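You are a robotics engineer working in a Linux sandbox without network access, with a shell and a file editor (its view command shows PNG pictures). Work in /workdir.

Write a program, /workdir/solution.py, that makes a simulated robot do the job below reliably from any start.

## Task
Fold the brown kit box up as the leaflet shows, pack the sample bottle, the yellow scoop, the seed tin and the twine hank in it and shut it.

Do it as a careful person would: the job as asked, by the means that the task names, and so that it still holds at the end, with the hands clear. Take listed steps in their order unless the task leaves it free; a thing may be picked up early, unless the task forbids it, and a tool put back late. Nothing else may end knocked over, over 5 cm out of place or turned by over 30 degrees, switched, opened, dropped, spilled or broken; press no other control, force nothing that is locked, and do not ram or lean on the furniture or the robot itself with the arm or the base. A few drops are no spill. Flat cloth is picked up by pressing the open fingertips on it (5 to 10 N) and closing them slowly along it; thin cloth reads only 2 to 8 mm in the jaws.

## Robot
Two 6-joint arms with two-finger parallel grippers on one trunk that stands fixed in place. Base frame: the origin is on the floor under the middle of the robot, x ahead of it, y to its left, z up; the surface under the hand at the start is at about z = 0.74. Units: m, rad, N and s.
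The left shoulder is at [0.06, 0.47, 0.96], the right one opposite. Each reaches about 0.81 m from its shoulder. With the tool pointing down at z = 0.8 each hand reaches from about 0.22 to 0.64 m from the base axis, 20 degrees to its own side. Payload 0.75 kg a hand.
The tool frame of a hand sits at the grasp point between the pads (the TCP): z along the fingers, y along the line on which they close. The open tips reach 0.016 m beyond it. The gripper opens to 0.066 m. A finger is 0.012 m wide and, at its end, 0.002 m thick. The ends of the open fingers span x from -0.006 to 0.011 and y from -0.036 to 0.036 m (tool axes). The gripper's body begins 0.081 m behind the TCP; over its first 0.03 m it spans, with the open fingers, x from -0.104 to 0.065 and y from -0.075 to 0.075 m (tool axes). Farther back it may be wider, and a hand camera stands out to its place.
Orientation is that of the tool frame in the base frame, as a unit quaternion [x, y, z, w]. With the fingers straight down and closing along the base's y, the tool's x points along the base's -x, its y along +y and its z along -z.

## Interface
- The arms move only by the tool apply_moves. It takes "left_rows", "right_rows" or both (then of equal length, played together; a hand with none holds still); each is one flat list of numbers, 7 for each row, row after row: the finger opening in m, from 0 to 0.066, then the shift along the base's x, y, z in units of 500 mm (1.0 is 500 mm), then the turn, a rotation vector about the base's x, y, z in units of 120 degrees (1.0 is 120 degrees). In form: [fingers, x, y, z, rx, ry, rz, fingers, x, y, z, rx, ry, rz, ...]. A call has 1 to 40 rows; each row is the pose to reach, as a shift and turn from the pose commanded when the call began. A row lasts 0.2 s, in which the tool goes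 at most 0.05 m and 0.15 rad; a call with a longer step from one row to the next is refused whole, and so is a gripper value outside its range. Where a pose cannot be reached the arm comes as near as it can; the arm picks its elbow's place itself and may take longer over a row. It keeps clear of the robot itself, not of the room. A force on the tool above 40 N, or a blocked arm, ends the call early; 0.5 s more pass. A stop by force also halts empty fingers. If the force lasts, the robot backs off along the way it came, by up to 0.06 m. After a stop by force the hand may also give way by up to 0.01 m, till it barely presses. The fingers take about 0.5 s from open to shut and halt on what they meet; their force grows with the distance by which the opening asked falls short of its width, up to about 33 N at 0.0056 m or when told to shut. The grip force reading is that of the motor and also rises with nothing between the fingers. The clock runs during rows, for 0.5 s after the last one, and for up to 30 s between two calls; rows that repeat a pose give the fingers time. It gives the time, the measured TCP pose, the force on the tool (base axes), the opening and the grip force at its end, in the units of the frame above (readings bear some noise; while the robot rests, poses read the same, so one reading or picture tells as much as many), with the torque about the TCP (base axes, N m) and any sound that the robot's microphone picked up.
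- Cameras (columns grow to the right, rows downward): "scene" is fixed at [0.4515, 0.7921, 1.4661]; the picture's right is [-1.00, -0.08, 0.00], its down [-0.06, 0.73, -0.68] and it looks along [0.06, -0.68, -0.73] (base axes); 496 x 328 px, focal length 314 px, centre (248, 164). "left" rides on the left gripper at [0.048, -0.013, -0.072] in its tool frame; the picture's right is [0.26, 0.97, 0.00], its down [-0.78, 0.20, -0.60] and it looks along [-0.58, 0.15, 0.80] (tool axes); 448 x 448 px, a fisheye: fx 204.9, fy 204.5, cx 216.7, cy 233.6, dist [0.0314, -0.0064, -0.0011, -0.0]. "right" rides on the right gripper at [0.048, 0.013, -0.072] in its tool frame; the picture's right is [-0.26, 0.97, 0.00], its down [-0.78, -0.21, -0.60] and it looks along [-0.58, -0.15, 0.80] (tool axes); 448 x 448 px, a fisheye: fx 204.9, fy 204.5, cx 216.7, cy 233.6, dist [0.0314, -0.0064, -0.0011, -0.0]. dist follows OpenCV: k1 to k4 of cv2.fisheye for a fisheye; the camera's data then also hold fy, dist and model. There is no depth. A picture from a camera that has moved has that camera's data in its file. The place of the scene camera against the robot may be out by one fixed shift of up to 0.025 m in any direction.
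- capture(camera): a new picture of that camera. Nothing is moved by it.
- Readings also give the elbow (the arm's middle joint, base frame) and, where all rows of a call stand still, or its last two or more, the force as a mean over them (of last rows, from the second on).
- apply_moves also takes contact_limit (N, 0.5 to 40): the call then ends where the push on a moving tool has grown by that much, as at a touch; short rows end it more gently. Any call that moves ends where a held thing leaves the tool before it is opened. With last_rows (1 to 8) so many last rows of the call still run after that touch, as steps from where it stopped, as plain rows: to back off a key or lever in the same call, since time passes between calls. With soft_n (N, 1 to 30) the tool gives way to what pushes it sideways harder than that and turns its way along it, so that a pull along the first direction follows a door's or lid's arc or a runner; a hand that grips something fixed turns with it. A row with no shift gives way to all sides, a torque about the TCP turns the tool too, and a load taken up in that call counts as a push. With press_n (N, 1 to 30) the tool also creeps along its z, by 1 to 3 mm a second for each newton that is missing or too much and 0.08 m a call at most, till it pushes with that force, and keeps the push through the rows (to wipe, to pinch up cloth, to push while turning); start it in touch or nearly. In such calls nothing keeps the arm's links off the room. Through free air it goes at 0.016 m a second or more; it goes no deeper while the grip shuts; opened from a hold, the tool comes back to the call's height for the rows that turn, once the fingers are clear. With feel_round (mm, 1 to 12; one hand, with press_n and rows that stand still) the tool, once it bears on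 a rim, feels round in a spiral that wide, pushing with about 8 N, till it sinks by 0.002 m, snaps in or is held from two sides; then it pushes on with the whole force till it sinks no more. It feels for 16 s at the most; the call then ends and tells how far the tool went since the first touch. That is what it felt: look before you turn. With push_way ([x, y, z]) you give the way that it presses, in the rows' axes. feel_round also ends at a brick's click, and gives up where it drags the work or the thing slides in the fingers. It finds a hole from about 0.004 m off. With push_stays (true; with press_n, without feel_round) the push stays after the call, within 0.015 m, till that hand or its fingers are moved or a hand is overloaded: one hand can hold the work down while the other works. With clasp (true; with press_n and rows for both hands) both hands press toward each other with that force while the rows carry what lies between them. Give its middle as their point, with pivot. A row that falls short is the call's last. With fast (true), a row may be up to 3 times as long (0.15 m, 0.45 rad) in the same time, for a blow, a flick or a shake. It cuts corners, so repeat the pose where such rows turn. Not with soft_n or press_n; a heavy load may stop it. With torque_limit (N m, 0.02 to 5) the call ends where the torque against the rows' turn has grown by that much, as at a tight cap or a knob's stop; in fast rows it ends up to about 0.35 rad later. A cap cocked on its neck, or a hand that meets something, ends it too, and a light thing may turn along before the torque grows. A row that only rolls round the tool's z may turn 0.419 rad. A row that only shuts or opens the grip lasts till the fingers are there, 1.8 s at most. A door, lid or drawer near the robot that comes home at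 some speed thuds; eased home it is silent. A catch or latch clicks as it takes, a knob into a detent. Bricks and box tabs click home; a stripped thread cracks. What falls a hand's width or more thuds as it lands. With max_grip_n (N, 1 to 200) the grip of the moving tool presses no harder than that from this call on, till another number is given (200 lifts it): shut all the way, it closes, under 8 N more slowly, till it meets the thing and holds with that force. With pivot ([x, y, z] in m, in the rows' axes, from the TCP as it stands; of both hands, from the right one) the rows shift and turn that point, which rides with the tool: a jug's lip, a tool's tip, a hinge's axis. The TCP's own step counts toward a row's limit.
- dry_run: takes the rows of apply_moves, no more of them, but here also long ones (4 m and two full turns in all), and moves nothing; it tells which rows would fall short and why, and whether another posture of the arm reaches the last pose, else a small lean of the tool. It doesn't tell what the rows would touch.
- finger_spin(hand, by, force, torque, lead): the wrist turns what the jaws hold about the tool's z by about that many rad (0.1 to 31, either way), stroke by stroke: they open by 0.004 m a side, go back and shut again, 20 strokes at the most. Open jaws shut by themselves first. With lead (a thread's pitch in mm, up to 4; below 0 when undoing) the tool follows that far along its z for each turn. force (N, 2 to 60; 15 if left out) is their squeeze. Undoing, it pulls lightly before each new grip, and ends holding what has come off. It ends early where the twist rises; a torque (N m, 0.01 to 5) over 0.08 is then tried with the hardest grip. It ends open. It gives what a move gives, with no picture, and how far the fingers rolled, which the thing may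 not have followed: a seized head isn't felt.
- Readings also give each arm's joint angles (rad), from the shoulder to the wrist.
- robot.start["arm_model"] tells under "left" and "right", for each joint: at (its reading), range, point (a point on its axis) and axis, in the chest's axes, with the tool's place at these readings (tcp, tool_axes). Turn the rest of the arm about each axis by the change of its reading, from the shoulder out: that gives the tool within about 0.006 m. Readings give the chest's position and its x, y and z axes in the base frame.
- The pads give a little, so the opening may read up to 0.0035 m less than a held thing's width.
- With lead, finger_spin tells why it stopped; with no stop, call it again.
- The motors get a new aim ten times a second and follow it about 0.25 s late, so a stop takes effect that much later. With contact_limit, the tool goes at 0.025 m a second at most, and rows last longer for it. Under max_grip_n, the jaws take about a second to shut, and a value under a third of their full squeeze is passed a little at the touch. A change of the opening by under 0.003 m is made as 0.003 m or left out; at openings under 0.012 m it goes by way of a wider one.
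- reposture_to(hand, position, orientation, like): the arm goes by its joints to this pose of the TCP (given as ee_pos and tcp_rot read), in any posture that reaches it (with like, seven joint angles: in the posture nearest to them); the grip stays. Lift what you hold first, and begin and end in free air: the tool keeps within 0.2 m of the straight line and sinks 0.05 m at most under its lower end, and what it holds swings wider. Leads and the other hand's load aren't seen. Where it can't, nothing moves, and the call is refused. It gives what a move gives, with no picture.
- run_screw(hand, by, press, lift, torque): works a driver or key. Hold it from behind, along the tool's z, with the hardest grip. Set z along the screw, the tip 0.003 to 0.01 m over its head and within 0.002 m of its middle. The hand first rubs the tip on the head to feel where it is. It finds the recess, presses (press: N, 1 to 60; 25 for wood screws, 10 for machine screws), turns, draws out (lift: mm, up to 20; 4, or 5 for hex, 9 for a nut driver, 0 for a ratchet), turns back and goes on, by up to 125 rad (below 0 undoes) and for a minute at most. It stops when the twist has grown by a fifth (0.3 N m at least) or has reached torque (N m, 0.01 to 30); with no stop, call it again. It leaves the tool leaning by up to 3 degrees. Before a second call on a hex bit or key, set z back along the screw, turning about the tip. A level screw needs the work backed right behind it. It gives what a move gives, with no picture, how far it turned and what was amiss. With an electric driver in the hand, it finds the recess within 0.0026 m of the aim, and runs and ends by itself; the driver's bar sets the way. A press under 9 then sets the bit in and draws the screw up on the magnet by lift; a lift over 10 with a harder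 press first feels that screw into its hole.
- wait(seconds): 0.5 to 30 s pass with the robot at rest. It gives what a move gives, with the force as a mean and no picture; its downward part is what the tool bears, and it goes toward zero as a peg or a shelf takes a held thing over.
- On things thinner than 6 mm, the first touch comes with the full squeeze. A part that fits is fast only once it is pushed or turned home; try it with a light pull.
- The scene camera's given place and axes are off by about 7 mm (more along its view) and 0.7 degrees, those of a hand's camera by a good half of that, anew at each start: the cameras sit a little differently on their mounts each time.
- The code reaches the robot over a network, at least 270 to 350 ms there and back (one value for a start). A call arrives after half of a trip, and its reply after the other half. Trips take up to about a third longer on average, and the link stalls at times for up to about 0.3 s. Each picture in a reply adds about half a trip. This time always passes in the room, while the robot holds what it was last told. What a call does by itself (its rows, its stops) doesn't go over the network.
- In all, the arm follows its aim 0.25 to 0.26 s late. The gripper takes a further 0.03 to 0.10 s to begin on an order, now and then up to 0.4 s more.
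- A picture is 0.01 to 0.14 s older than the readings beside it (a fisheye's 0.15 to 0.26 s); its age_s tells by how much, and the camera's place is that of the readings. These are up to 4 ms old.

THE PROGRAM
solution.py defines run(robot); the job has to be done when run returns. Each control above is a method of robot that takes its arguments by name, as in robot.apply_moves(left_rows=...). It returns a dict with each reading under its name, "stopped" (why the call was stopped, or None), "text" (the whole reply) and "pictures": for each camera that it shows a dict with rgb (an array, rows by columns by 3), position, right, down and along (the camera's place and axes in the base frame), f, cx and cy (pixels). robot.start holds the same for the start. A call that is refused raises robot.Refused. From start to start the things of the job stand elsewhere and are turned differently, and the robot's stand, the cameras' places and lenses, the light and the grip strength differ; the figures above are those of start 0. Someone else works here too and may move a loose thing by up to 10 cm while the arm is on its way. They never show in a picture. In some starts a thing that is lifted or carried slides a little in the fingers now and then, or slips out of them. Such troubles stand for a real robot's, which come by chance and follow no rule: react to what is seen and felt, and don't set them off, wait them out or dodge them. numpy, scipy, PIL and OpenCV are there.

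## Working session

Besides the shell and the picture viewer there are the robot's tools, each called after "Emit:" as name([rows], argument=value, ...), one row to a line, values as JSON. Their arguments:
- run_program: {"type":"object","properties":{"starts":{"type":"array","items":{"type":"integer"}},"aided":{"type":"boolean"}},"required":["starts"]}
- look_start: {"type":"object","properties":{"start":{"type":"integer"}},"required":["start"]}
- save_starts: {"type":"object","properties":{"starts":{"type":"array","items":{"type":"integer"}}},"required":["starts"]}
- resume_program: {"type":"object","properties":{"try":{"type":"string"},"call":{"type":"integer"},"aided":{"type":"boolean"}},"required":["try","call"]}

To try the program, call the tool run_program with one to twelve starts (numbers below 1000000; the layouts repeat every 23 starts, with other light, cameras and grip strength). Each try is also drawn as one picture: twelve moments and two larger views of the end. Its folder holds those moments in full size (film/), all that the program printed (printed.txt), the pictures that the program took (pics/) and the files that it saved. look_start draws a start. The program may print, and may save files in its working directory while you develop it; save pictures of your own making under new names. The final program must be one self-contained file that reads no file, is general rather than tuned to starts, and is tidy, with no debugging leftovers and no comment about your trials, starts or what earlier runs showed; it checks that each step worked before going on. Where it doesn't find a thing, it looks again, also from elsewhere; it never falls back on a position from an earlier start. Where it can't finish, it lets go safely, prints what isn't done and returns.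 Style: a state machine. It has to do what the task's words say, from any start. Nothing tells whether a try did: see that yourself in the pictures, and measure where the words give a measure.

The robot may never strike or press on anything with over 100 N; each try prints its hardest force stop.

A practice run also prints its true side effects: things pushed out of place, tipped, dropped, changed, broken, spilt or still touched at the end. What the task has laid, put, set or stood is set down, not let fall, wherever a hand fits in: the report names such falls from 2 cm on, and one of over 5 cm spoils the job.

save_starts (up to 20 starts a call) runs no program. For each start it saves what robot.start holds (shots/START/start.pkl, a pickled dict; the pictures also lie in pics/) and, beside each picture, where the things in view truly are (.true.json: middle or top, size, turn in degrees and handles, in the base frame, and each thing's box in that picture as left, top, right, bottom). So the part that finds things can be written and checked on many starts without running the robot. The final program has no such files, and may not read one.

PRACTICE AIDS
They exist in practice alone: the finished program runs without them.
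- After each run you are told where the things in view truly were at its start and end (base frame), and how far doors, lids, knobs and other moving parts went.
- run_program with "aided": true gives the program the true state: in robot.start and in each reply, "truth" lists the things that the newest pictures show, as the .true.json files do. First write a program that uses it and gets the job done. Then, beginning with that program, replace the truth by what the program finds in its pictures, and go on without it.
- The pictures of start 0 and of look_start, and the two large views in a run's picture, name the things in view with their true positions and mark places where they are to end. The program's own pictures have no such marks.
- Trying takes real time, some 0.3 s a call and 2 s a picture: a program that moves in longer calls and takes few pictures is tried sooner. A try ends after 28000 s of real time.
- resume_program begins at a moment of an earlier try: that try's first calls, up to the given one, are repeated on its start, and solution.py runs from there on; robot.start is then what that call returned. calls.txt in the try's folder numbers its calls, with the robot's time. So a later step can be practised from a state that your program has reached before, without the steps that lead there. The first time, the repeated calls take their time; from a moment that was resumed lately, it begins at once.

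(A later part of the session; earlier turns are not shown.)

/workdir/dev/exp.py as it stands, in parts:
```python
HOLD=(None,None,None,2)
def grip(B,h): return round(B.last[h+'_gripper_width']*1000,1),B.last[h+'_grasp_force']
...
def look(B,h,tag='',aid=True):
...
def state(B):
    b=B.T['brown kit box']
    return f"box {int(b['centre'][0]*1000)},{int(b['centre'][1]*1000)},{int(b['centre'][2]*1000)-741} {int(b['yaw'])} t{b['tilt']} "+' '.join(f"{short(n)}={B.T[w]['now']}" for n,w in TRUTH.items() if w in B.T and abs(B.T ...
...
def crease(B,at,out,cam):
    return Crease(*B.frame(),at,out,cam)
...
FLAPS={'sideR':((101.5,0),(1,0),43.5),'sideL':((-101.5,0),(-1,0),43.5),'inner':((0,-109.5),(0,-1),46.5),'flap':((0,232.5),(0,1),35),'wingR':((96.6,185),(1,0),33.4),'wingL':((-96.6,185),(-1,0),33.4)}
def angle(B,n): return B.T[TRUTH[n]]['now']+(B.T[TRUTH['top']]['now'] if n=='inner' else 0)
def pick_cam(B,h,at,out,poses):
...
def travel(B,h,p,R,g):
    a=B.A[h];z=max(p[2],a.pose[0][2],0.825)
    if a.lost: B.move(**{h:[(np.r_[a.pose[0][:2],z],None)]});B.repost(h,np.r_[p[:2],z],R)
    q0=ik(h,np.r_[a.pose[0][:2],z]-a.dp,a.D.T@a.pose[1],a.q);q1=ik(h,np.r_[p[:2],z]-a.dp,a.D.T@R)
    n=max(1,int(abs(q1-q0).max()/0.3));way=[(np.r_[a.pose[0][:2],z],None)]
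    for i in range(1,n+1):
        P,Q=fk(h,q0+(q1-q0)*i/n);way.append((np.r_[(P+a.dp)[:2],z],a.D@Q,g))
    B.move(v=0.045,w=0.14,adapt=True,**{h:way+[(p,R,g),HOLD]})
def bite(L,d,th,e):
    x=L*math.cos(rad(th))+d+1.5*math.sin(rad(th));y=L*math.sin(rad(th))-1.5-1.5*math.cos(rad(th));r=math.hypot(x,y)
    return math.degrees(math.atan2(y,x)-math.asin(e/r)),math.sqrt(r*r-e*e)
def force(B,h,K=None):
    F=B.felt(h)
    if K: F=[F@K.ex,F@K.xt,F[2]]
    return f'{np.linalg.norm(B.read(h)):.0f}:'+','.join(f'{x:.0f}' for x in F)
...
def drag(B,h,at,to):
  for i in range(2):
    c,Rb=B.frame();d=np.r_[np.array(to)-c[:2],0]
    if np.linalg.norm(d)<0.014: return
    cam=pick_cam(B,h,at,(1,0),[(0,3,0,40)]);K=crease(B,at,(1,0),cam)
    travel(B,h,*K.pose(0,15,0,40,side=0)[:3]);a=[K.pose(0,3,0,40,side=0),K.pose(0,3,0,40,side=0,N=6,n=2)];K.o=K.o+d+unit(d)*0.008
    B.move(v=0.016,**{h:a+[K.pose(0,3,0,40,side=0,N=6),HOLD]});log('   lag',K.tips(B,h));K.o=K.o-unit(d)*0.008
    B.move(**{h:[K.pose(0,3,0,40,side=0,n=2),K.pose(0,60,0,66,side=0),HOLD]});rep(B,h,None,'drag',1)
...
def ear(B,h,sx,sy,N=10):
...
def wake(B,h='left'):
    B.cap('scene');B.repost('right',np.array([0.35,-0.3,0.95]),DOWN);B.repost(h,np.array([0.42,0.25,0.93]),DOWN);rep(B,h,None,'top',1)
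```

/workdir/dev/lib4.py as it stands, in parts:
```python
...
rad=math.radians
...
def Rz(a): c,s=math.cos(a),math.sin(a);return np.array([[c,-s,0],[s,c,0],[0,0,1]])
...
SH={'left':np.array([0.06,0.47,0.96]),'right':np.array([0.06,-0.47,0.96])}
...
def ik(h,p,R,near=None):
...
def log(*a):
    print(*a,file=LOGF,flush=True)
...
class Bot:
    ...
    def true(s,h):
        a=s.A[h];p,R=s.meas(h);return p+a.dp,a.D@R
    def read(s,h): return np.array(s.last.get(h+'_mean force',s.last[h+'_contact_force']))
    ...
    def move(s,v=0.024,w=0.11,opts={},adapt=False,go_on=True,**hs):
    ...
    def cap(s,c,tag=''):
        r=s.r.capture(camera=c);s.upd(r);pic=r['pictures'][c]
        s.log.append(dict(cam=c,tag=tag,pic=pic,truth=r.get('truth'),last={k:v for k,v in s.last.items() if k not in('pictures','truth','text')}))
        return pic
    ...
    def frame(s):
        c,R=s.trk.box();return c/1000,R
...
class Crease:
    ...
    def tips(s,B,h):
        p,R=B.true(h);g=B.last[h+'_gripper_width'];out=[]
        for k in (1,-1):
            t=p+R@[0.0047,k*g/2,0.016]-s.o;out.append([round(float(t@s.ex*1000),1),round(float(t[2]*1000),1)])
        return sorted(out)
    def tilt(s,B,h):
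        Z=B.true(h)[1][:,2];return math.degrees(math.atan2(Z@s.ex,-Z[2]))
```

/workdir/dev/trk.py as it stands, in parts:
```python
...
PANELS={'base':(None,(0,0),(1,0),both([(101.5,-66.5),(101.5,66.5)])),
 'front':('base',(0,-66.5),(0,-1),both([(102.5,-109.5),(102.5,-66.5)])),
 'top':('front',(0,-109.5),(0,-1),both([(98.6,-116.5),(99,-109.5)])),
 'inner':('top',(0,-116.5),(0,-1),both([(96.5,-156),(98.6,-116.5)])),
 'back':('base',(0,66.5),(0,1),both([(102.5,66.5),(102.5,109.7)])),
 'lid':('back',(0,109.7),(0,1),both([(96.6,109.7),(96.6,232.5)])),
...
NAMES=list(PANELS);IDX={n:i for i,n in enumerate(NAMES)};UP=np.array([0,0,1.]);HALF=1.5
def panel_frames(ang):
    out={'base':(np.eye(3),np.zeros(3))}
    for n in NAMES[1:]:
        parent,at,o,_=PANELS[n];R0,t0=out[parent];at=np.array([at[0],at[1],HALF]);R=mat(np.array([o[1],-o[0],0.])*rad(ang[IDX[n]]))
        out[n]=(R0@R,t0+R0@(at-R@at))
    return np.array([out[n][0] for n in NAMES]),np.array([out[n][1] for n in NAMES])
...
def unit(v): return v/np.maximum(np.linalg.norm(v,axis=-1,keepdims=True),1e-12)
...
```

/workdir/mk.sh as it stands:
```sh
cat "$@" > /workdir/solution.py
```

View /workdir/v/a.png

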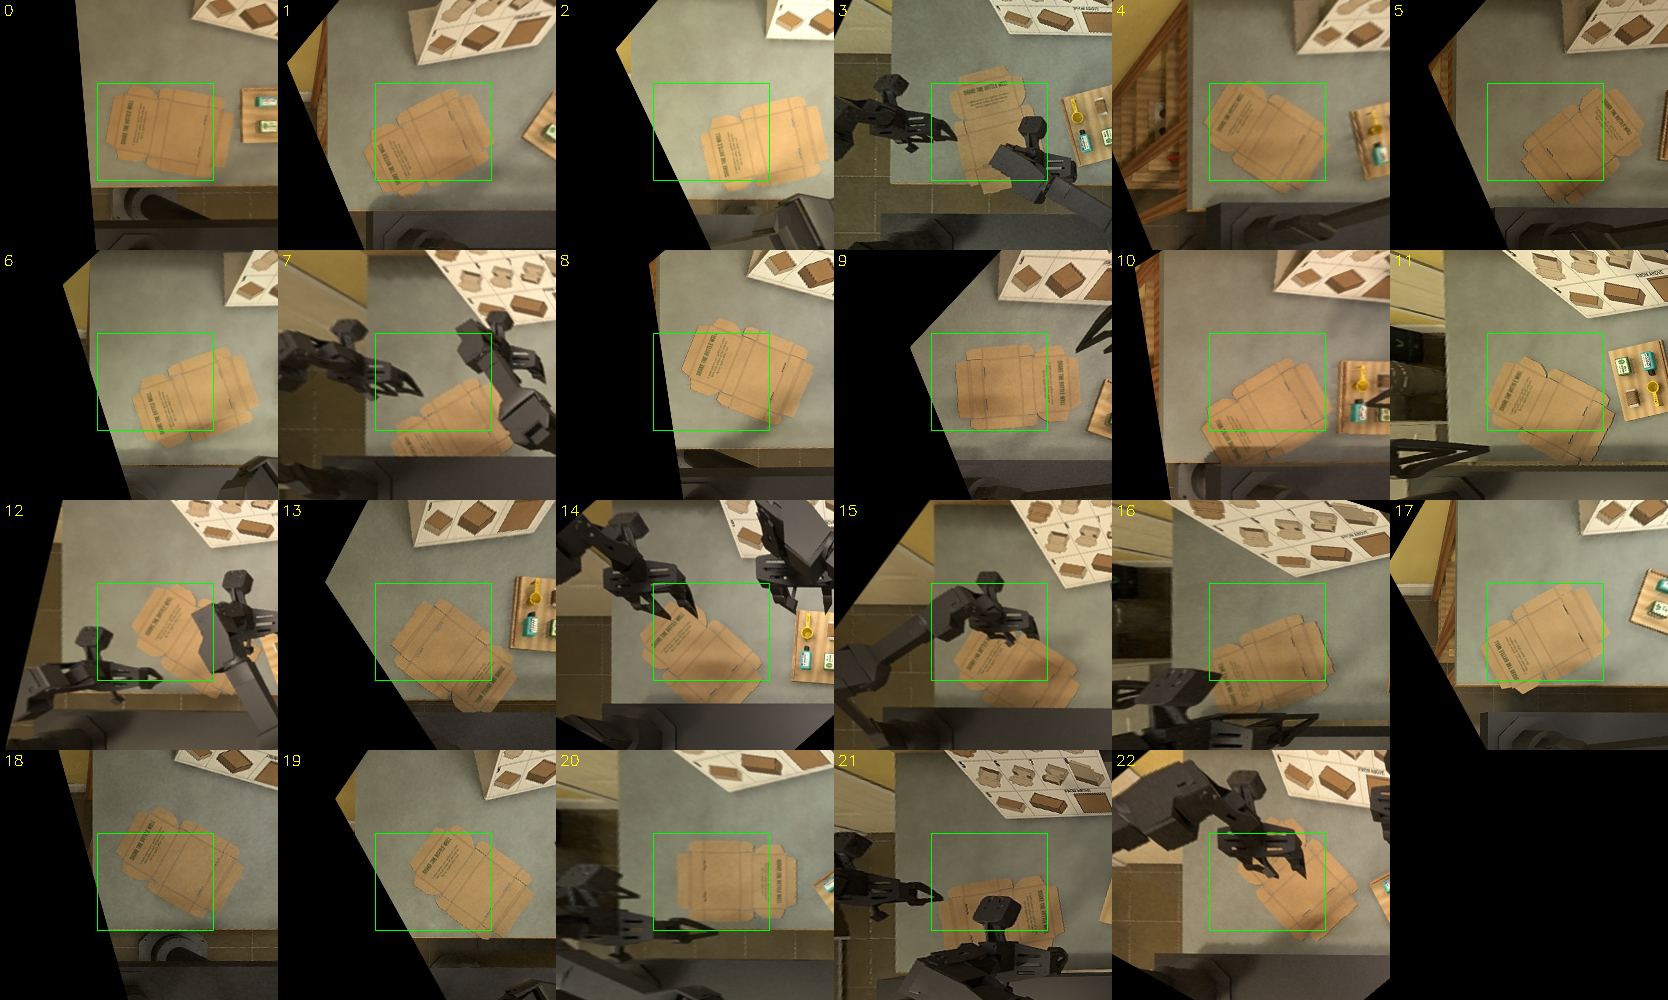

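```bash
cd /workdir && python3 - <<'E'
import json,glob
T={}
for f in glob.glob('shots/20/pics/*.true.json'):
    for t in json.load(open(f))['things']: T[t['name']]=t
for n,t in T.items():
    if 'now' in t: print(n[14:],[[round(452-h[0]*1000),round(302-h[1]*1000)] for h in t.get('handles',[])],t['shut_open'],[k for k in t if k not in('name','centre','handles','moves','axis','pivot','now','shut_open','box')])
E
grep -l . runs/00*/pics/*scene.png | head -3; python3 - <<'E'
import cv2
im=cv2.imread('/workdir/shots/16/pics/000_scene.png');print(im.shape)
E
```

```text
right back ear [[119, 106]] [90.0, 0.0] []
right lid wing [[124, 183]] [90.0, 0.0] []
right side [] [90.0, 0.0] []
back wall [] [90.0, 0.0] []
lid [] [90.0, 0.0] []
right front ear [[119, -111]] [90.0, 0.0] []
lid flap [[0, 259]] [90.0, 0.0] []
front wall [] [90.0, 0.0] []
left back ear [[-114, 105]] [90.0, 0.0] []
wall top [] [90.0, 0.0] []
runs/003_start0/pics/000_scene.png
runs/004_start15/pics/000_scene.png
runs/005_start15/pics/000_scene.png
(328, 496, 3)
```

```bash
cd /workdir
cat > dev/f3.py <<'E'
FLAT=-2.3
def kept(th): return max(0,0.63*th-8.7)
def corner(L,th): return np.array([L*math.cos(rad(th))+1.5*math.sin(rad(th)),1.5+L*math.sin(rad(th))-1.5*math.cos(rad(th))])
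def gap(L,d,th,t):
    if th-t<90: return (corner(L,th)-[-d,3])@[math.cos(rad(t)),math.sin(rad(t))]
    return (1.5+d*math.sin(rad(th))+1.5*math.cos(rad(th)))/math.sin(rad(th-t))
def lean(L,d,th,e):
    x,z=corner(L,th)-[-d,3];r=math.hypot(x,z);a,b=corner(L-8,th)-[-d,3]
    t=math.degrees(math.atan2(z,x)-math.asin(min(e/r,1))) if th<110 else lean(L,d,109.9,e)+(th-110)*0.6
    return min(t,50,max(12,math.degrees(math.atan2(b,a))) if th>100 else 50)
def fold(B,h,name,cam,end=164,need=86,N0=13):
    at,out,L=FLAPS[name];K=crease(B,at,out,cam);th0=angle(B,name);room=lambda th:min(63.3-corner(L,min(th,90))[0],L+4 if end>150 else 26)
    D=room(th0);travel(B,h,*K.pose(-D,max(25,corner(L,th0)[1]+12),FLAT,66)[:3]);look(B,h,'hover');K=crease(B,at,out,cam)
    r=K.o[:2]-SH[h][:2];log(f'{name} psi{math.degrees(math.acos(unit(r)@K.ex[:2])):.0f} r{np.linalg.norm(r):.2f} t={B.last["clock"]:.0f}');way=[];N=N0
    for cycle in range(7):
        B.move(v=0.008,**{h:way+[K.pose(-D,3,FLAT,66),K.pose(-D,3,FLAT,66,N=N,n=2),(None,None,None,3)]});f0=force(B,h,K);c0=K.o.copy()
        look(B,h,'down');K=crease(B,at,out,cam);tp=K.tips(B,h);slid=(K.o-c0)@K.ex*1000;K.o=K.o+[0,0,(tp[0][1]-3)/1000];th0=angle(B,name);d=-tp[0][0];t=FLAT
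        xe=corner(L,min(th0,90))[0];e=corner(L,th0)[1];g=min(d+xe,63.5)+0.3;ps=[]
        if th0<60:
            for i in range(4):
                g-=3.1
                B.move(**{h:[K.pose(-d,3,t,d+xe,g,N=N,T=3),HOLD]});w,f=grip(B,h);ps.append(f)
                if f>(10 if th0<4 else 4): break
                t+=0.4
            d=min(d,w-xe+1)
        full=lean(L,d,100,e)<=50 and gap(L,d,100,50)>0 and bite(L,d,98,min(e,25))[0]<=50 and th0>5
        top=end if full else 28 if th0<4 else 45 if th0<7 else 62;th=th0;up=[];off=t-lean(L,d,th0,e) if th0<60 else 0
        while th<top:
            th=min(top,th+(3 if th<min(th0+24,50) else 4.5 if th<70 else 7));t=lean(L,d,th,e)+off*max(0,1-(th-th0)/70) if th0<60 else min(FLAT+(th-th0),lean(L,d,th,0))
            G=gap(L,d,th,t);sq=np.interp(th,[20,60,100],[2.6,1.8,2.5])
            if th0>=4 and G-g<sq: g-=max(3.1,sq-(G-g));d-=0.5*(th<70)
            up.append((th,t,G,K.pose(-d,3,t,G,max(g,0),N=N,T=np.interp(th,[0,60,130,160],[3,5,5,1]))))
        ok=B.move(**{h:[u[3] for u in up]+([HOLD] if full else [])});B.cap(h);a=(angle(B,name),grip(B,h),force(B,h,K),K.tips(B,h)[0],round(K.tilt(B,h)));way=[];low=kept(top)
        if ok:
            for th,t,G,_ in up[-2::-1]:
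                if th<low-2: break
                if th<70 and len(way)%2==0 and th>low+8: way.append(None);continue
                if G-g>np.interp(th-low,[0,15],[4.5,5.5]): g+=max(3.1,G-g-3)
                way.append(K.pose(-d,3,t,G,g,N=N,T=min(3,(th-low)/4)))
            way=[x for x in way if x]
        else: t=K.tilt(B,h);G=grip(B,h)[0]
        way+=[K.pose(-d,3,t,G,min(66,G+5),N=N/2,n=2)];D=room(low)
        log(f'  {th0:.1f} I{tp[0]} s{slid:.0f} {f0}',ps,'->',top,*a,'' if ok else 'STOP')
        if full:
            G=min(66,d+max(0,corner(L,low)[0])+12);B.move(**{h:way+[K.pose(-d,6,max(low-90,FLAT),G,n=2),K.pose(-d,62,0,G),HOLD]});look(B,h,'free');th0=angle(B,name);log('  set',th0);way=[];K=crease(B,at,out,cam);D=room(th0)
            if th0>=need: return True
            way=[K.pose(-D,58,FLAT,66,n=3)]
        else: way+=[K.pose(-d,6,max(FLAT,t-6),66,n=2),K.pose(-D,8,FLAT,66,n=2)]
    B.move(**{h:way+[K.pose(-D,62,0,66)]});return False
def hull(B):
    fr=panel_frames(B.trk.x[ANG]);return np.concatenate([np.c_[np.array(PANELS[n][3]),np.zeros(len(PANELS[n][3]))]@fr[0][k].T+fr[1][k] for k,n in enumerate(NAMES)])[:,:2]/1000
SPOTS=dict(FLAPS,front=((0,-66.5),(0,-1),46),fearR=((90,-55),None,0),fearL=((-90,-55),None,0),bearR=((90,55),None,0),bearL=((-90,55),None,0))
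def ease(c,yaw,name):
    """How well the left arm works at this panel, for boxes at c turned by yaw: under 0 it cannot."""
    at,out,L=SPOTS[name];z=np.exp(1j*np.radians(yaw));p=c+z*complex(*at)/1000;u=p-complex(*SH['left'][:2]);r=abs(u)
    m=[(r-0.27)/0.05,(0.55-r)/0.07,(p.real-0.31)/0.02,(0.545-p.imag)/0.02]
    if out:
        ex=z*complex(*out);psi=np.degrees(abs(np.angle(ex/u)));e=p+ex*(L+4)/1000;w=p-ex*0.17
        m+=[(psi-36)/25,(e.real-0.305)/0.015,(0.545-e.imag)/0.015,(0.575-abs(w-complex(*SH['left'][:2])))/0.06,(w.real-0.27)/0.03,(abs(w-complex(*SH['left'][:2]))-0.24)/0.05,(0.66-w.real)/0.03,0.3+(165-psi)/45]
    return np.minimum(np.min(m,0),1)
def arrange(B,names,turn=True):
    c,Rb=B.frame();c0=complex(*c[:2]);y0=B.trk.x[5]
    if ease(c0,y0,names[0])>(0.45 if turn else 0.15): return
    X,Y,A=np.meshgrid(np.arange(0.33,0.56,0.01),np.arange(0.16,0.52,0.01),y0+(np.arange(-175,176,5.) if turn else np.zeros(1)),indexing='ij');C=(X+1j*Y).ravel();A=A.ravel()
    H=hull(B);P=C[:,None]+np.exp(1j*np.radians(A))[:,None]*(H[:,0]+1j*H[:,1]);now=c0+np.exp(1j*rad(y0))*(H[:,0]+1j*H[:,1])
    ok=(P.imag.min(1)>min(0.14,now.imag.min() if not turn else 1))&(P.real.max(1)<0.665);score=0;run=np.ones(len(C),bool)
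    for i,n in enumerate(names):
        e=ease(C,A,n);run&=e>(0.55 if i else 0.1);score=score+run*((0.3+e)*(2 if i==0 else 0.6))
    score=np.where(ok,score-abs(A-y0)/300-abs(C-c0)*2,-9);k=score.argmax();log('arrange',names[0],np.round(C[k],2),round(A[k]),[round(float(ease(C[k],A[k],n)),1) for n in names])
    if turn: carry(B,C[k],A[k])
    else: drag(B,'left',(0,0),(C[k].real,C[k].imag))
def carry(B,to,yaw,h='left'):
    c,Rb=B.frame();c0=complex(*c[:2]);y0=B.trk.x[5];best=None;n=max(2,int(abs(yaw-y0)/12),int(abs(to-c0)/0.03));H=hull(B);H=H[:,0]+1j*H[:,1];path=[]
    for f in np.linspace(0,1,n+1):
        a=y0+(yaw-y0)*f;z=np.exp(1j*rad(a));mid=(c0+np.exp(1j*rad(y0))*0.05j)*(1-f)+(to+np.exp(1j*rad(yaw))*0.05j)*f;p=mid-z*0.05j;P=p+z*H
        if 0<f<1: p+=1j*max(0,min(0.14,(c0+np.exp(1j*rad(y0))*H).imag.min())-P.imag.min())-max(0,P.real.max()-0.665)
        path.append((np.array([p.real,p.imag,0.74]),Rz(rad(a))))
    for name in ('sideR','sideL'):
        th=angle(B,name);at,out,L=FLAPS[name];at=(at[0],25)
        if th<60: continue
        for s in (1,-1):
            pose=lambda fr,a,g,up=0,at=at,out=out,s=s,th=th:Crease(*fr,at,out,(0,s)).pose(a*math.cos(rad(th)),1.5+a*math.sin(rad(th))+up,th-90,g,side=0)[:3]
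            qs=[ik(h,*pose(fr,20,0)[:2]) for fr in path]
            if any(q is None for q in qs): continue
            qs=np.unwrap(qs,axis=0);cost=abs(qs[:,5]).max()+0.3*abs(qs[0]-B.A[h].q).max()+9*(abs(qs[:,5]).max()>2.95)+9*(qs[:,4].min()<0.35)+9*(min(pose(fr,20,0)[0][0] for fr in path)<0.29)
            if best is None or cost<best[0]: best=(cost,pose)
    pose=best[1];travel(B,h,*pose(B.frame(),58,36));look(B,h,'carry');fr=B.frame()
    B.move(v=0.012,**{h:[pose(fr,20,36),pose(fr,20,0)+(3,),HOLD]});w=grip(B,h)
    B.move(v=0.02,w=0.1,**{h:[pose(fr,20,0,6)]+[pose(f,20,0,6) for f in path[1:]]+[pose(path[-1],20,0,1)+(3,),pose(path[-1],20,36,1)+(3,),pose(path[-1],60,36),HOLD]});look(B,h,'carried')
    log('  carried',w,round(best[0],1),state(B),f't={B.last["clock"]:.0f}')
def do_fold(B,name,**k):
    h='left';at,out,L=FLAPS[name];cam=pick_cam(B,h,at,out,[(-20,30,0,66),(-20,3,15,60),(-20,3,30,60),(-25,3,50,20)]);return fold(B,h,name,cam,**k)
def job(B):
    h='left';wake(B);c,Rb=B.frame();sides=sorted(('sideR','sideL'),key=lambda n:-max(ease(complex(x,c[1]),B.trk.x[5],n)-abs(x-c[0])*3 for x in np.arange(0.35,0.5,0.01)))
    arrange(B,sides[:1],False);do_fold(B,sides[0],end=137,need=74)
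    arrange(B,[sides[1],'fearR','fearL','inner']);do_fold(B,sides[1],end=137,need=74)
    arrange(B,['fearR','fearL','inner']);ear(B,h,1,-1);arrange(B,['fearL','inner']);ear(B,h,-1,-1)
E
cat > /tmp/p.py <<'E'
import sys;sys.argv=['x']
__name__='__main__'
exec(open('solution.py').read())
import json,glob
for i in range(23):
    for f in glob.glob(f'shots/{i}/pics/*.true.json'):
        for t in json.load(open(f))['things']:
            if t['name']=='brown kit box': b=t
    c=complex(*b['centre'][:2]);X,Y=np.meshgrid(np.arange(0.33,0.56,0.01),np.arange(c.imag,0.42,0.01));C=(X+1j*Y).ravel()
    print(i,b['yaw'],[(round(float(ease(c,b['yaw'],n)),1),round(float(ease(C,b['yaw'],n).max()),1)) for n in ('sideR','sideL')],end=' | ')
for L,d,th0 in ((43.5,20,9),(43.5,24,25),(35,28,9),(35,39,90)):
    e=corner(L,th0)[1];print('\n',L,d,th0,round(bite(L,d,98,min(e,25))[0]),[(th,round(lean(L,d,th,e if th0<60 else 0)),round(gap(L,d,th,lean(L,d,th,e if th0<60 else 0)))) for th in (th0,45,70,100,115,137,150,164,175)],end='')
E
bash mk.sh dev/lib4.py dev/trk.py dev/exp.py dev/f3.py && python3 /tmp/p.py
```

```text
0 -11.0 [(-0.9, -0.6), (0.4, 0.5)] | 1 26.0 [(0.1, 0.2), (-0.3, 1.0)] | 2 13.0 [(-0.5, 0.6), (-1.1, 1.0)] | 3 -76.0 [(0.2, 0.9), (1.0, 1.0)] | 4 -33.0 [(-1.1, -0.6), (-1.2, 0.7)] | 5 -141.0 [(-2.3, 1.0), (0.9, 1.0)] | 6 20.0 [(0.0, 0.8), (-0.8, 1.0)] | 7 30.0 [(-0.8, 0.9), (-8.5, 1.0)] | 8 -22.0 [(-1.0, -0.6), (-0.2, 0.4)] | 9 -176.0 [(-0.6, 0.7), (-0.6, -0.4)] | 10 30.0 [(0.3, 0.3), (-4.6, 1.0)] | 11 -27.0 [(-1.1, -0.8), (-6.7, 0.5)] | 12 -32.0 [(-0.9, -0.6), (-2.6, 0.7)] | 13 143.0 [(-1.1, 0.8), (-1.0, -0.4)] | 14 -42.0 [(-1.1, -0.3), (-6.0, 0.9)] | 15 -33.0 [(-1.3, -0.5), (-9.5, 0.7)] | 16 21.0 [(0.2, 0.3), (-3.9, 1.0)] | 17 29.0 [(0.2, 0.3), (1.0, 1.0)] | 18 -29.0 [(-1.4,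 -0.7), (-0.0, 0.6)] | 19 -36.0 [(-1.4, -0.4), (0.0, 0.8)] | 20 -180.0 [(-0.1, 0.6), (-0.7, -0.5)] | 21 -171.0 [(-6.4, 0.7), (-0.5, -0.4)] | 22 -47.0 [(-1.1, -0.1), (0.3, 1.0)] | 
 43.5 20 9 61 [(9, -3, 63), (45, 22, 59), (70, 40, 53), (100, 50, 41), (115, 50, 31), (137, 50, 15), (150, 50, 10), (164, 50, 6), (175, 50, 2)]
 43.5 24 25 41 [(25, -3, 63), (45, 10, 60), (70, 25, 53), (100, 43, 41), (115, 50, 34), (137, 50, 18), (150, 50, 12), (164, 50, 7), (175, 50, 3)]
 35 28 9 46 [(9, -3, 63), (45, 17, 58), (70, 31, 51), (100, 47, 40), (115, 50, 33), (137, 50, 20), (150, 50, 14), (164, 50, 9), (175, 50, 3)]
 35 39 90 12 [(90, 40, 53), (45, 19, 69), (70, 31, 61), (100, 44, 48), (115, 39, 39), (137, 42, 27), (150, 39, 21), (164, 29, 15), (175, 12, 12)]
```

Emit:
run_program(starts=[1,6,17,0], aided=true)

```text
start 1: the program ran to its end; ended at 275 s after 136 calls; force stops 1, the hardest at 40 N; side effects: none; picture: runs/034_start1/film.png
truly, at the start (base frame, m): brown kit box middle [0.434, 0.327, 0.741], turned 26.0 degrees; sample bottle middle [0.506, -0.09, 0.759], turned -125.0 degrees; brown kit box inside top [0.433, 0.329, 0.743], turned 26.0 degrees; yellow scoop middle [0.445, -0.178, 0.759], turned -125.0 degrees; seed tin middle [0.441, -0.035, 0.759], turned -125.0 degrees; twine hank middle [0.378, -0.125, 0.759], turned -125.0 degrees; brown kit box left front ear middle [0.364, 0.192, 0.741], turned to -0.0 degrees (shut 90.0, open 0.0); brown kit box left side middle [0.324, 0.273, 0.741], turned to 0.0 degrees (shut 90.0, open 0.0); brown kit box front wall middle [0.473, 0.248, 0.741], turned to -0.0 degrees (shut 90.0, open 0.0); brown kit box wall top middle [0.484, 0.226, 0.741], turned to -0.0 degrees (shut 90.0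, open 0.0); brown kit box inner wall middle [0.495, 0.204, 0.741], turned to -0.0 degrees (shut 90.0, open 0.0); goods board middle [0.442, -0.103, 0.748], turned -125.0 degrees; brown kit box left back ear middle [0.285, 0.352, 0.741], turned to 0.0 degrees (shut 90.0, open 0.0); brown kit box back wall middle [0.395, 0.406, 0.741], turned to -0.0 degrees (shut 90.0, open 0.0); brown kit box right front ear middle [0.584, 0.3, 0.741], turned to -0.0 degrees (shut 90.0, open 0.0); brown kit box right side middle [0.545, 0.381, 0.741], turned to 0.0 degrees (shut 90.0, open 0.0)
truly, at the end (base frame, m): brown kit box middle [0.455, 0.334, 0.742], turned 51.0 degrees; sample bottle middle [0.506, -0.09, 0.759], turned -125.0 degrees; brown kit box inside top [0.454, 0.335, 0.743], turned 51.0 degrees; yellow scoop middle [0.445, -0.178, 0.759], turned -125.0 degrees; seed tin middle [0.441, -0.035, 0.759], turned -125.0 degrees; twine hank middle [0.378, -0.125, 0.759], turned -125.0 degrees; brown kit box left front ear middle [0.451, 0.187, 0.757], turned to -5.8 degrees (shut 90.0, open 0.0); brown kit box left side middle [0.383, 0.246, 0.759], turned to 52.7 degrees (shut 90.0, open 0.0); brown kit box front wall middle [0.524, 0.278, 0.742], turned to 0.7 degrees (shut 90.0, open 0.0); brown kit box wall top middle [0.543, 0.263, 0.742], turned to 0.0 degrees (shut 90.0, open 0.0); brown kit box inner wall middle [0.562, 0.247, 0.742], turned to -0.0 degrees (shut 90.0, open 0.0); brown kit box left back ear middle [0.314, 0.299, 0.757], turned to -6.4 degrees (shut 90.0, open 0.0); brown kit box back wall middle [0.387, 0.39, 0.742], turned to -0.0 degrees (shut 90.0, open 0.0); brown kit box right front ear middle [0.602, 0.371, 0.751], turned to 0.7 degrees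 (shut 90.0, open 0.0); brown kit box right side middle [0.532, 0.428, 0.751], turned to 24.8 degrees (shut 90.0, open 0.0); brown kit box left lid wing middle [0.249, 0.357, 0.742], turned to 0.1 degrees (shut 90.0, open 0.0)
truly, parts that move: brown kit box left front ear turns from 90 (shut) to 0 (open) degrees: -0 at the start, -34.2 to -0 on the way, -5.8 at the end; brown kit box left side turns from 90 (shut) to 0 (open) degrees: 0 at the start, 0 to 148.5 on the way, 52.7 at the end; brown kit box front wall turns from 90 (shut) to 0 (open) degrees: -0 at the start, -0 to 0.8 on the way, 0.7 at the end; brown kit box wall top turns from 90 (shut) to 0 (open) degrees: -0 at the start, -0 to -0 on the way, 0 at the end; brown kit box inner wall turns from 90 (shut) to 0 (open) degrees: -0 at the start, -0 to -0 on the way, -0 at the end; brown kit box left back ear turns from 90 (shut) to 0 (open) degrees: 0 at the start, -34.1 to 0 on the way, -6.4 at the end; brown kit box back wall turns from 90 (shut) to 0 (open) degrees: -0 at the start, -0.1 to -0 on the way, -0 at the end; brown kit box right front ear turns from 90 (shut) to 0 (open) degrees: -0 at the start, -0 to 0.7 on the way, 0.7 at the end

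start 6: the program ran to its end; ended at 236 s after 127 calls; force stops 0; side effects: none; picture: runs/034_start6/film.png
truly, at the start (base frame, m): brown kit box middle [0.433, 0.147, 0.741], turned 20.0 degrees; sample bottle middle [0.425, -0.279, 0.759], turned 86.0 degrees; brown kit box inside top [0.432, 0.148, 0.743], turned 20.0 degrees; yellow scoop middle [0.432, -0.173, 0.759], turned 86.0 degrees; seed tin middle [0.51, -0.293, 0.759], turned 86.0 degrees; twine hank middle [0.517, -0.183, 0.759], turned 86.0 degrees; goods board middle [0.473, -0.235, 0.748], turned 86.0 degrees; brown kit box left side middle [0.317, 0.105, 0.741], turned to 0.0 degrees (shut 90.0, open 0.0); brown kit box left front ear middle [0.347, 0.02, 0.741], turned to -0.0 degrees (shut 90.0, open 0.0); brown kit box front wall middle [0.462, 0.063, 0.741], turned to -0.0 degrees (shut 90.0, open 0.0); brown kit box left back ear middle [0.288, 0.188, 0.741], turned to 0.0 degrees (shut 90.0, open 0.0); brown kit box wall top middle [0.471, 0.04, 0.741], turned to -0.0 degrees (shut 90.0, open 0.0); brown kit box inner wall middle [0.479, 0.017, 0.741], turned to -0.0 degrees (shut 90.0, open 0.0); brown kit box back wall middle [0.403, 0.23, 0.741], turned to -0.0 degrees (shut 90.0, open 0.0); brown kit box left lid wing middle [0.268, 0.273, 0.741], turned to 0.0 degrees (shut 90.0, open 0.0); brown kit box lid middle [0.375, 0.308, 0.741], turned to -0.0 degrees (shut 90.0, open 0.0)
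truly, at the end (base frame, m): brown kit box middle [0.31, 0.148, 0.742], turned 13.0 degrees; sample bottle middle [0.425, -0.279, 0.759], turned 86.0 degrees; brown kit box inside top [0.309, 0.15, 0.743], turned 13.0 degrees; yellow scoop middle [0.432, -0.173, 0.759], turned 86.0 degrees; seed tin middle [0.51, -0.293, 0.759], turned 86.0 degrees; twine hank middle [0.517, -0.183, 0.759], turned 86.0 degrees; goods board middle [0.473, -0.235, 0.748], turned 86.0 degrees; brown kit box inner wall middle [0.34, 0.014, 0.742], turned to -0.0 degrees (shut 90.0, open 0.0); red tray middle [0.614, -0.49, 0.752], turned -90.0 degrees; brown kit box wall top middle [0.335, 0.038, 0.742], turned to -0.0 degrees (shut 90.0, open 0.0); brown kit box left front ear middle [0.21, 0.033, 0.742], turned to 0.0 degrees (shut 90.0, open 0.0); brown kit box front wall middle [0.329, 0.062, 0.742], turned to 0.0 degrees (shut 90.0, open 0.0); brown kit box left side middle [0.19, 0.121, 0.742], turned to 0.0 degrees (shut 90.0, open 0.0); brown kit box right front ear middle [0.447, 0.087, 0.751], turned to 0.0 degrees (shut 90.0, open 0.0); brown kit box left back ear middle [0.171, 0.207, 0.742], turned to 0.0 degrees (shut 90.0, open 0.0)
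truly, parts that move: brown kit box left side turns from 90 (shut) to 0 (open) degrees: 0 at the start, 0 to 0 on the way, 0 at the end; brown kit box left front ear turns from 90 (shut) to 0 (open) degrees: -0 at the start, -0 to -0 on the way, 0 at the end; brown kit box front wall turns from 90 (shut) to 0 (open) degrees: -0 at the start, -0 to 0.1 on the way, 0 at the end; brown kit box left back ear turns from 90 (shut) to 0 (open) degrees: 0 at the start, 0 to 0 on the way, 0 at the end; brown kit box wall top turns from 90 (shut) to 0 (open) degrees: -0 at the start, -0 to -0 on the way, -0 at the end; brown kit box inner wall turns from 90 (shut) to 0 (open) degrees: -0 at the start, -0 to -0 on the way, -0 at the end; brown kit box back wall turns from 90 (shut) to 0 (open) degrees: -0 at the start, -0 to -0 on the way, -0 at the end; brown kit box left lid wing turns from 90 (shut) to 0 (open) degrees: 0 at the start, 0 to 0 on the way, 0 at the end

start 17: the program ran to its end; ended at 167 s after 78 calls; force stops 0; side effects: none; picture: runs/034_start17/film.png
truly, at the start (base frame, m): brown kit box middle [0.467, 0.322, 0.741], turned 29.0 degrees; sample bottle middle [0.611, -0.046, 0.759], turned -109.0 degrees; brown kit box inside top [0.466, 0.323, 0.743], turned 29.0 degrees; yellow scoop middle [0.576, -0.147, 0.759], turned -109.0 degrees; seed tin middle [0.534, -0.011, 0.759], turned -109.0 degrees; twine hank middle [0.498, -0.115, 0.759], turned -109.0 degrees; brown kit box left front ear middle [0.403, 0.183, 0.741], turned to -0.0 degrees (shut 90.0, open 0.0); brown kit box left side middle [0.359, 0.262, 0.741], turned to 0.0 degrees (shut 90.0, open 0.0); brown kit box front wall middle [0.51, 0.245, 0.741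], turned to -0.0 degrees (shut 90.0, open 0.0); brown kit box wall top middle [0.522, 0.223, 0.741], turned to -0.0 degrees (shut 90.0, open 0.0); brown kit box inner wall middle [0.534, 0.202, 0.741], turned to -0.0 degrees (shut 90.0, open 0.0); brown kit box left back ear middle [0.317, 0.338, 0.741], turned to 0.0 degrees (shut 90.0, open 0.0); brown kit box back wall middle [0.424, 0.399, 0.741], turned to -0.0 degrees (shut 90.0, open 0.0); brown kit box left lid wing middle [0.283, 0.418, 0.741], turned to 0.0 degrees (shut 90.0, open 0.0); brown kit box right front ear middle [0.618, 0.303, 0.741], turned to -0.0 degrees (shut 90.0, open 0.0); brown kit box right side middle [0.574, 0.382, 0.741], turned to 0.0 degrees (shut 90.0, open 0.0)
truly, at the end (base frame, m): brown kit box middle [0.472, 0.518, 0.742], turned -12.0 degrees; sample bottle middle [0.611, -0.046, 0.759], turned -109.0 degrees; brown kit box inside top [0.472, 0.519, 0.743], turned -12.0 degrees; yellow scoop middle [0.576, -0.147, 0.759], turned -109.0 degrees; seed tin middle [0.534, -0.011, 0.759], turned -109.0 degrees; twine hank middle [0.498, -0.115, 0.759], turned -109.0 degrees; brown kit box left front ear middle [0.374, 0.46, 0.768], turned to 59.7 degrees (shut 90.0, open 0.0); brown kit box left side middle [0.367, 0.54, 0.762], turned to 75.6 degrees (shut 90.0, open 0.0); brown kit box front wall middle [0.453, 0.431, 0.742], turned to 0.0 degrees (shut 90.0, open 0.0); brown kit box wall top middle [0.448, 0.407, 0.742], turned to 0.1 degrees (shut 90.0, open 0.0); brown kit box inner wall middle [0.443, 0.383, 0.742], turned to 1.3 degrees (shut 90.0, open 0.0); brown kit box left back ear middle [0.385, 0.626, 0.762], turned to -1.0 degrees (shut 90.0, open 0.0); brown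 kit box right front ear middle [0.545, 0.414, 0.766], turned to 30.9 degrees (shut 90.0, open 0.0); brown kit box back wall middle [0.491, 0.604, 0.742], turned to 0.0 degrees (shut 90.0, open 0.0); brown kit box right side middle [0.576, 0.495, 0.763], turned to 76.6 degrees (shut 90.0, open 0.0); brown kit box right back ear middle [0.595, 0.581, 0.762], turned to -0.8 degrees (shut 90.0, open 0.0)
truly, parts that move: brown kit box left front ear turns from 90 (shut) to 0 (open) degrees: -0 at the start, -7.5 to 109 on the way, 59.7 at the end; brown kit box left side turns from 90 (shut) to 0 (open) degrees: 0 at the start, 0 to 138.1 on the way, 75.6 at the end; brown kit box front wall turns from 90 (shut) to 0 (open) degrees: -0 at the start, -0 to 0.2 on the way, 0 at the end; brown kit box wall top turns from 90 (shut) to 0 (open) degrees: -0 at the start, -0 to 0.1 on the way, 0.1 at the end; brown kit box inner wall turns from 90 (shut) to 0 (open) degrees: -0 at the start, -0 to 1.4 on the way, 1.3 at the end; brown kit box left back ear turns from 90 (shut) to 0 (open) degrees: 0 at the start, -7.5 to 0 on the way, -1 at the end; brown kit box back wall turns from 90 (shut) to 0 (open) degrees: -0 at the start, -0 to -0 on the way, 0 at the end; brown kit box left lid wing turns from 90 (shut) to 0 (open) degrees: 0 at the start, 0 to 0 on the way, 0 at the end

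start 0: the program ran to its end; ended at 230 s after 107 calls; force stops 0; side effects: none; picture: runs/034_start0/film.png
truly, at the start (base frame, m): brown kit box middle [0.47, 0.252, 0.741], turned -11.0 degrees; sample bottle middle [0.573, -0.021, 0.759], turned -90.0 degrees; brown kit box inside top [0.47, 0.254, 0.743], turned -11.0 degrees; yellow scoop middle [0.574, -0.127, 0.759], turned -90.0 degrees; seed tin middle [0.488, -0.013, 0.759], turned -90.0 degrees; twine hank middle [0.489, -0.123, 0.759], turned -90.0 degrees; brown kit box left front ear middle [0.332, 0.187, 0.741], turned to -0.0 degrees (shut 90.0, open 0.0); brown kit box left side middle [0.349, 0.276, 0.741], turned to 0.0 degrees (shut 90.0, open 0.0); brown kit box wall top middle [0.448, 0.141, 0.741], turned to -0.0 degrees (shut 90.0, open 0.0); brown kit box inner wall middle [0.444, 0.117, 0.741], turned to -0.0 degrees (shut 90.0, open 0.0); brown kit box front wall middle [0.453, 0.166, 0.741], turned to -0.0 degrees (shut 90.0, open 0.0); goods board middle [0.528, -0.068, 0.748], turned -90.0 degrees; brown kit box left back ear middle [0.366, 0.362, 0.741], turned to 0.0 degrees (shut 90.0, open 0.0); brown kit box back wall middle [0.487, 0.339, 0.741], turned to -0.0 degrees (shut 90.0, open 0.0); brown kit box right front ear middle [0.574, 0.14, 0.741], turned to -0.0 degrees (shut 90.0, open 0.0); brown kit box right side middle [0.591, 0.229, 0.741], turned to 0.0 degrees (shut 90.0, open 0.0)
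truly, at the end (base frame, m): brown kit box middle [0.393, 0.32, 0.742], turned 61.0 degrees; sample bottle middle [0.573, -0.021, 0.759], turned -90.0 degrees; brown kit box inside top [0.392, 0.321, 0.743], turned 61.0 degrees; yellow scoop middle [0.574, -0.127, 0.759], turned -90.0 degrees; seed tin middle [0.488, -0.013, 0.759], turned -90.0 degrees; twine hank middle [0.489, -0.123, 0.759], turned -90.0 degrees; brown kit box left front ear middle [0.418, 0.21, 0.77], turned to 66.3 degrees (shut 90.0, open 0.0); brown kit box left side middle [0.341, 0.225, 0.762], turned to 72.2 degrees (shut 90.0, open 0.0); brown kit box front wall middle [0.471, 0.278, 0.742], turned to 0.7 degrees (shut 90.0, open 0.0); brown kit box wall top middle [0.493, 0.266, 0.742], turned to 0.1 degrees (shut 90.0, open 0.0); brown kit box inner wall middle [0.514, 0.254, 0.742], turned to -0.0 degrees (shut 90.0, open 0.0); brown kit box left back ear middle [0.264, 0.267, 0.762], turned to -1.1 degrees (shut 90.0, open 0.0); brown kit box right front ear middle [0.497, 0.357, 0.768], turned to 68.2 degrees (shut 90.0, open 0.0); brown kit box back wall middle [0.316, 0.362, 0.742], turned to 0.0 degrees (shut 90.0, open 0.0); brown kit box right side middle [0.444, 0.413, 0.763], turned to 76.3 degrees (shut 90.0, open 0.0); brown kit box left lid wing middle [0.186, 0.304, 0.742], turned to 0.1 degrees (shut 90.0, open 0.0)
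truly, parts that move: brown kit box left front ear turns from 90 (shut) to 0 (open) degrees: -0 at the start, -8.3 to 123.4 on the way, 66.3 at the end; brown kit box left side turns from 90 (shut) to 0 (open) degrees: 0 at the start, 0 to 138.4 on the way, 72.2 at the end; brown kit box wall top turns from 90 (shut) to 0 (open) degrees: -0 at the start, -0 to 0.1 on the way, 0.1 at the end; brown kit box inner wall turns from 90 (shut) to 0 (open) degrees: -0 at the start, -0 to -0 on the way, -0 at the end; brown kit box front wall turns from 90 (shut) to 0 (open) degrees: -0 at the start, -0 to 0.8 on the way, 0.7 at the end; brown kit box left back ear turns from 90 (shut) to 0 (open) degrees: 0 at the start, -8.2 to 0 on the way, -1.1 at the end; brown kit box back wall turns from 90 (shut) to 0 (open) degrees: -0 at the start, -0.1 to 0.1 on the way, 0 at the end; brown kit box right front ear turns from 90 (shut) to 0 (open) degrees: -0 at the start, -38.8 to 127.9 on the way, 68.2 at the end
```

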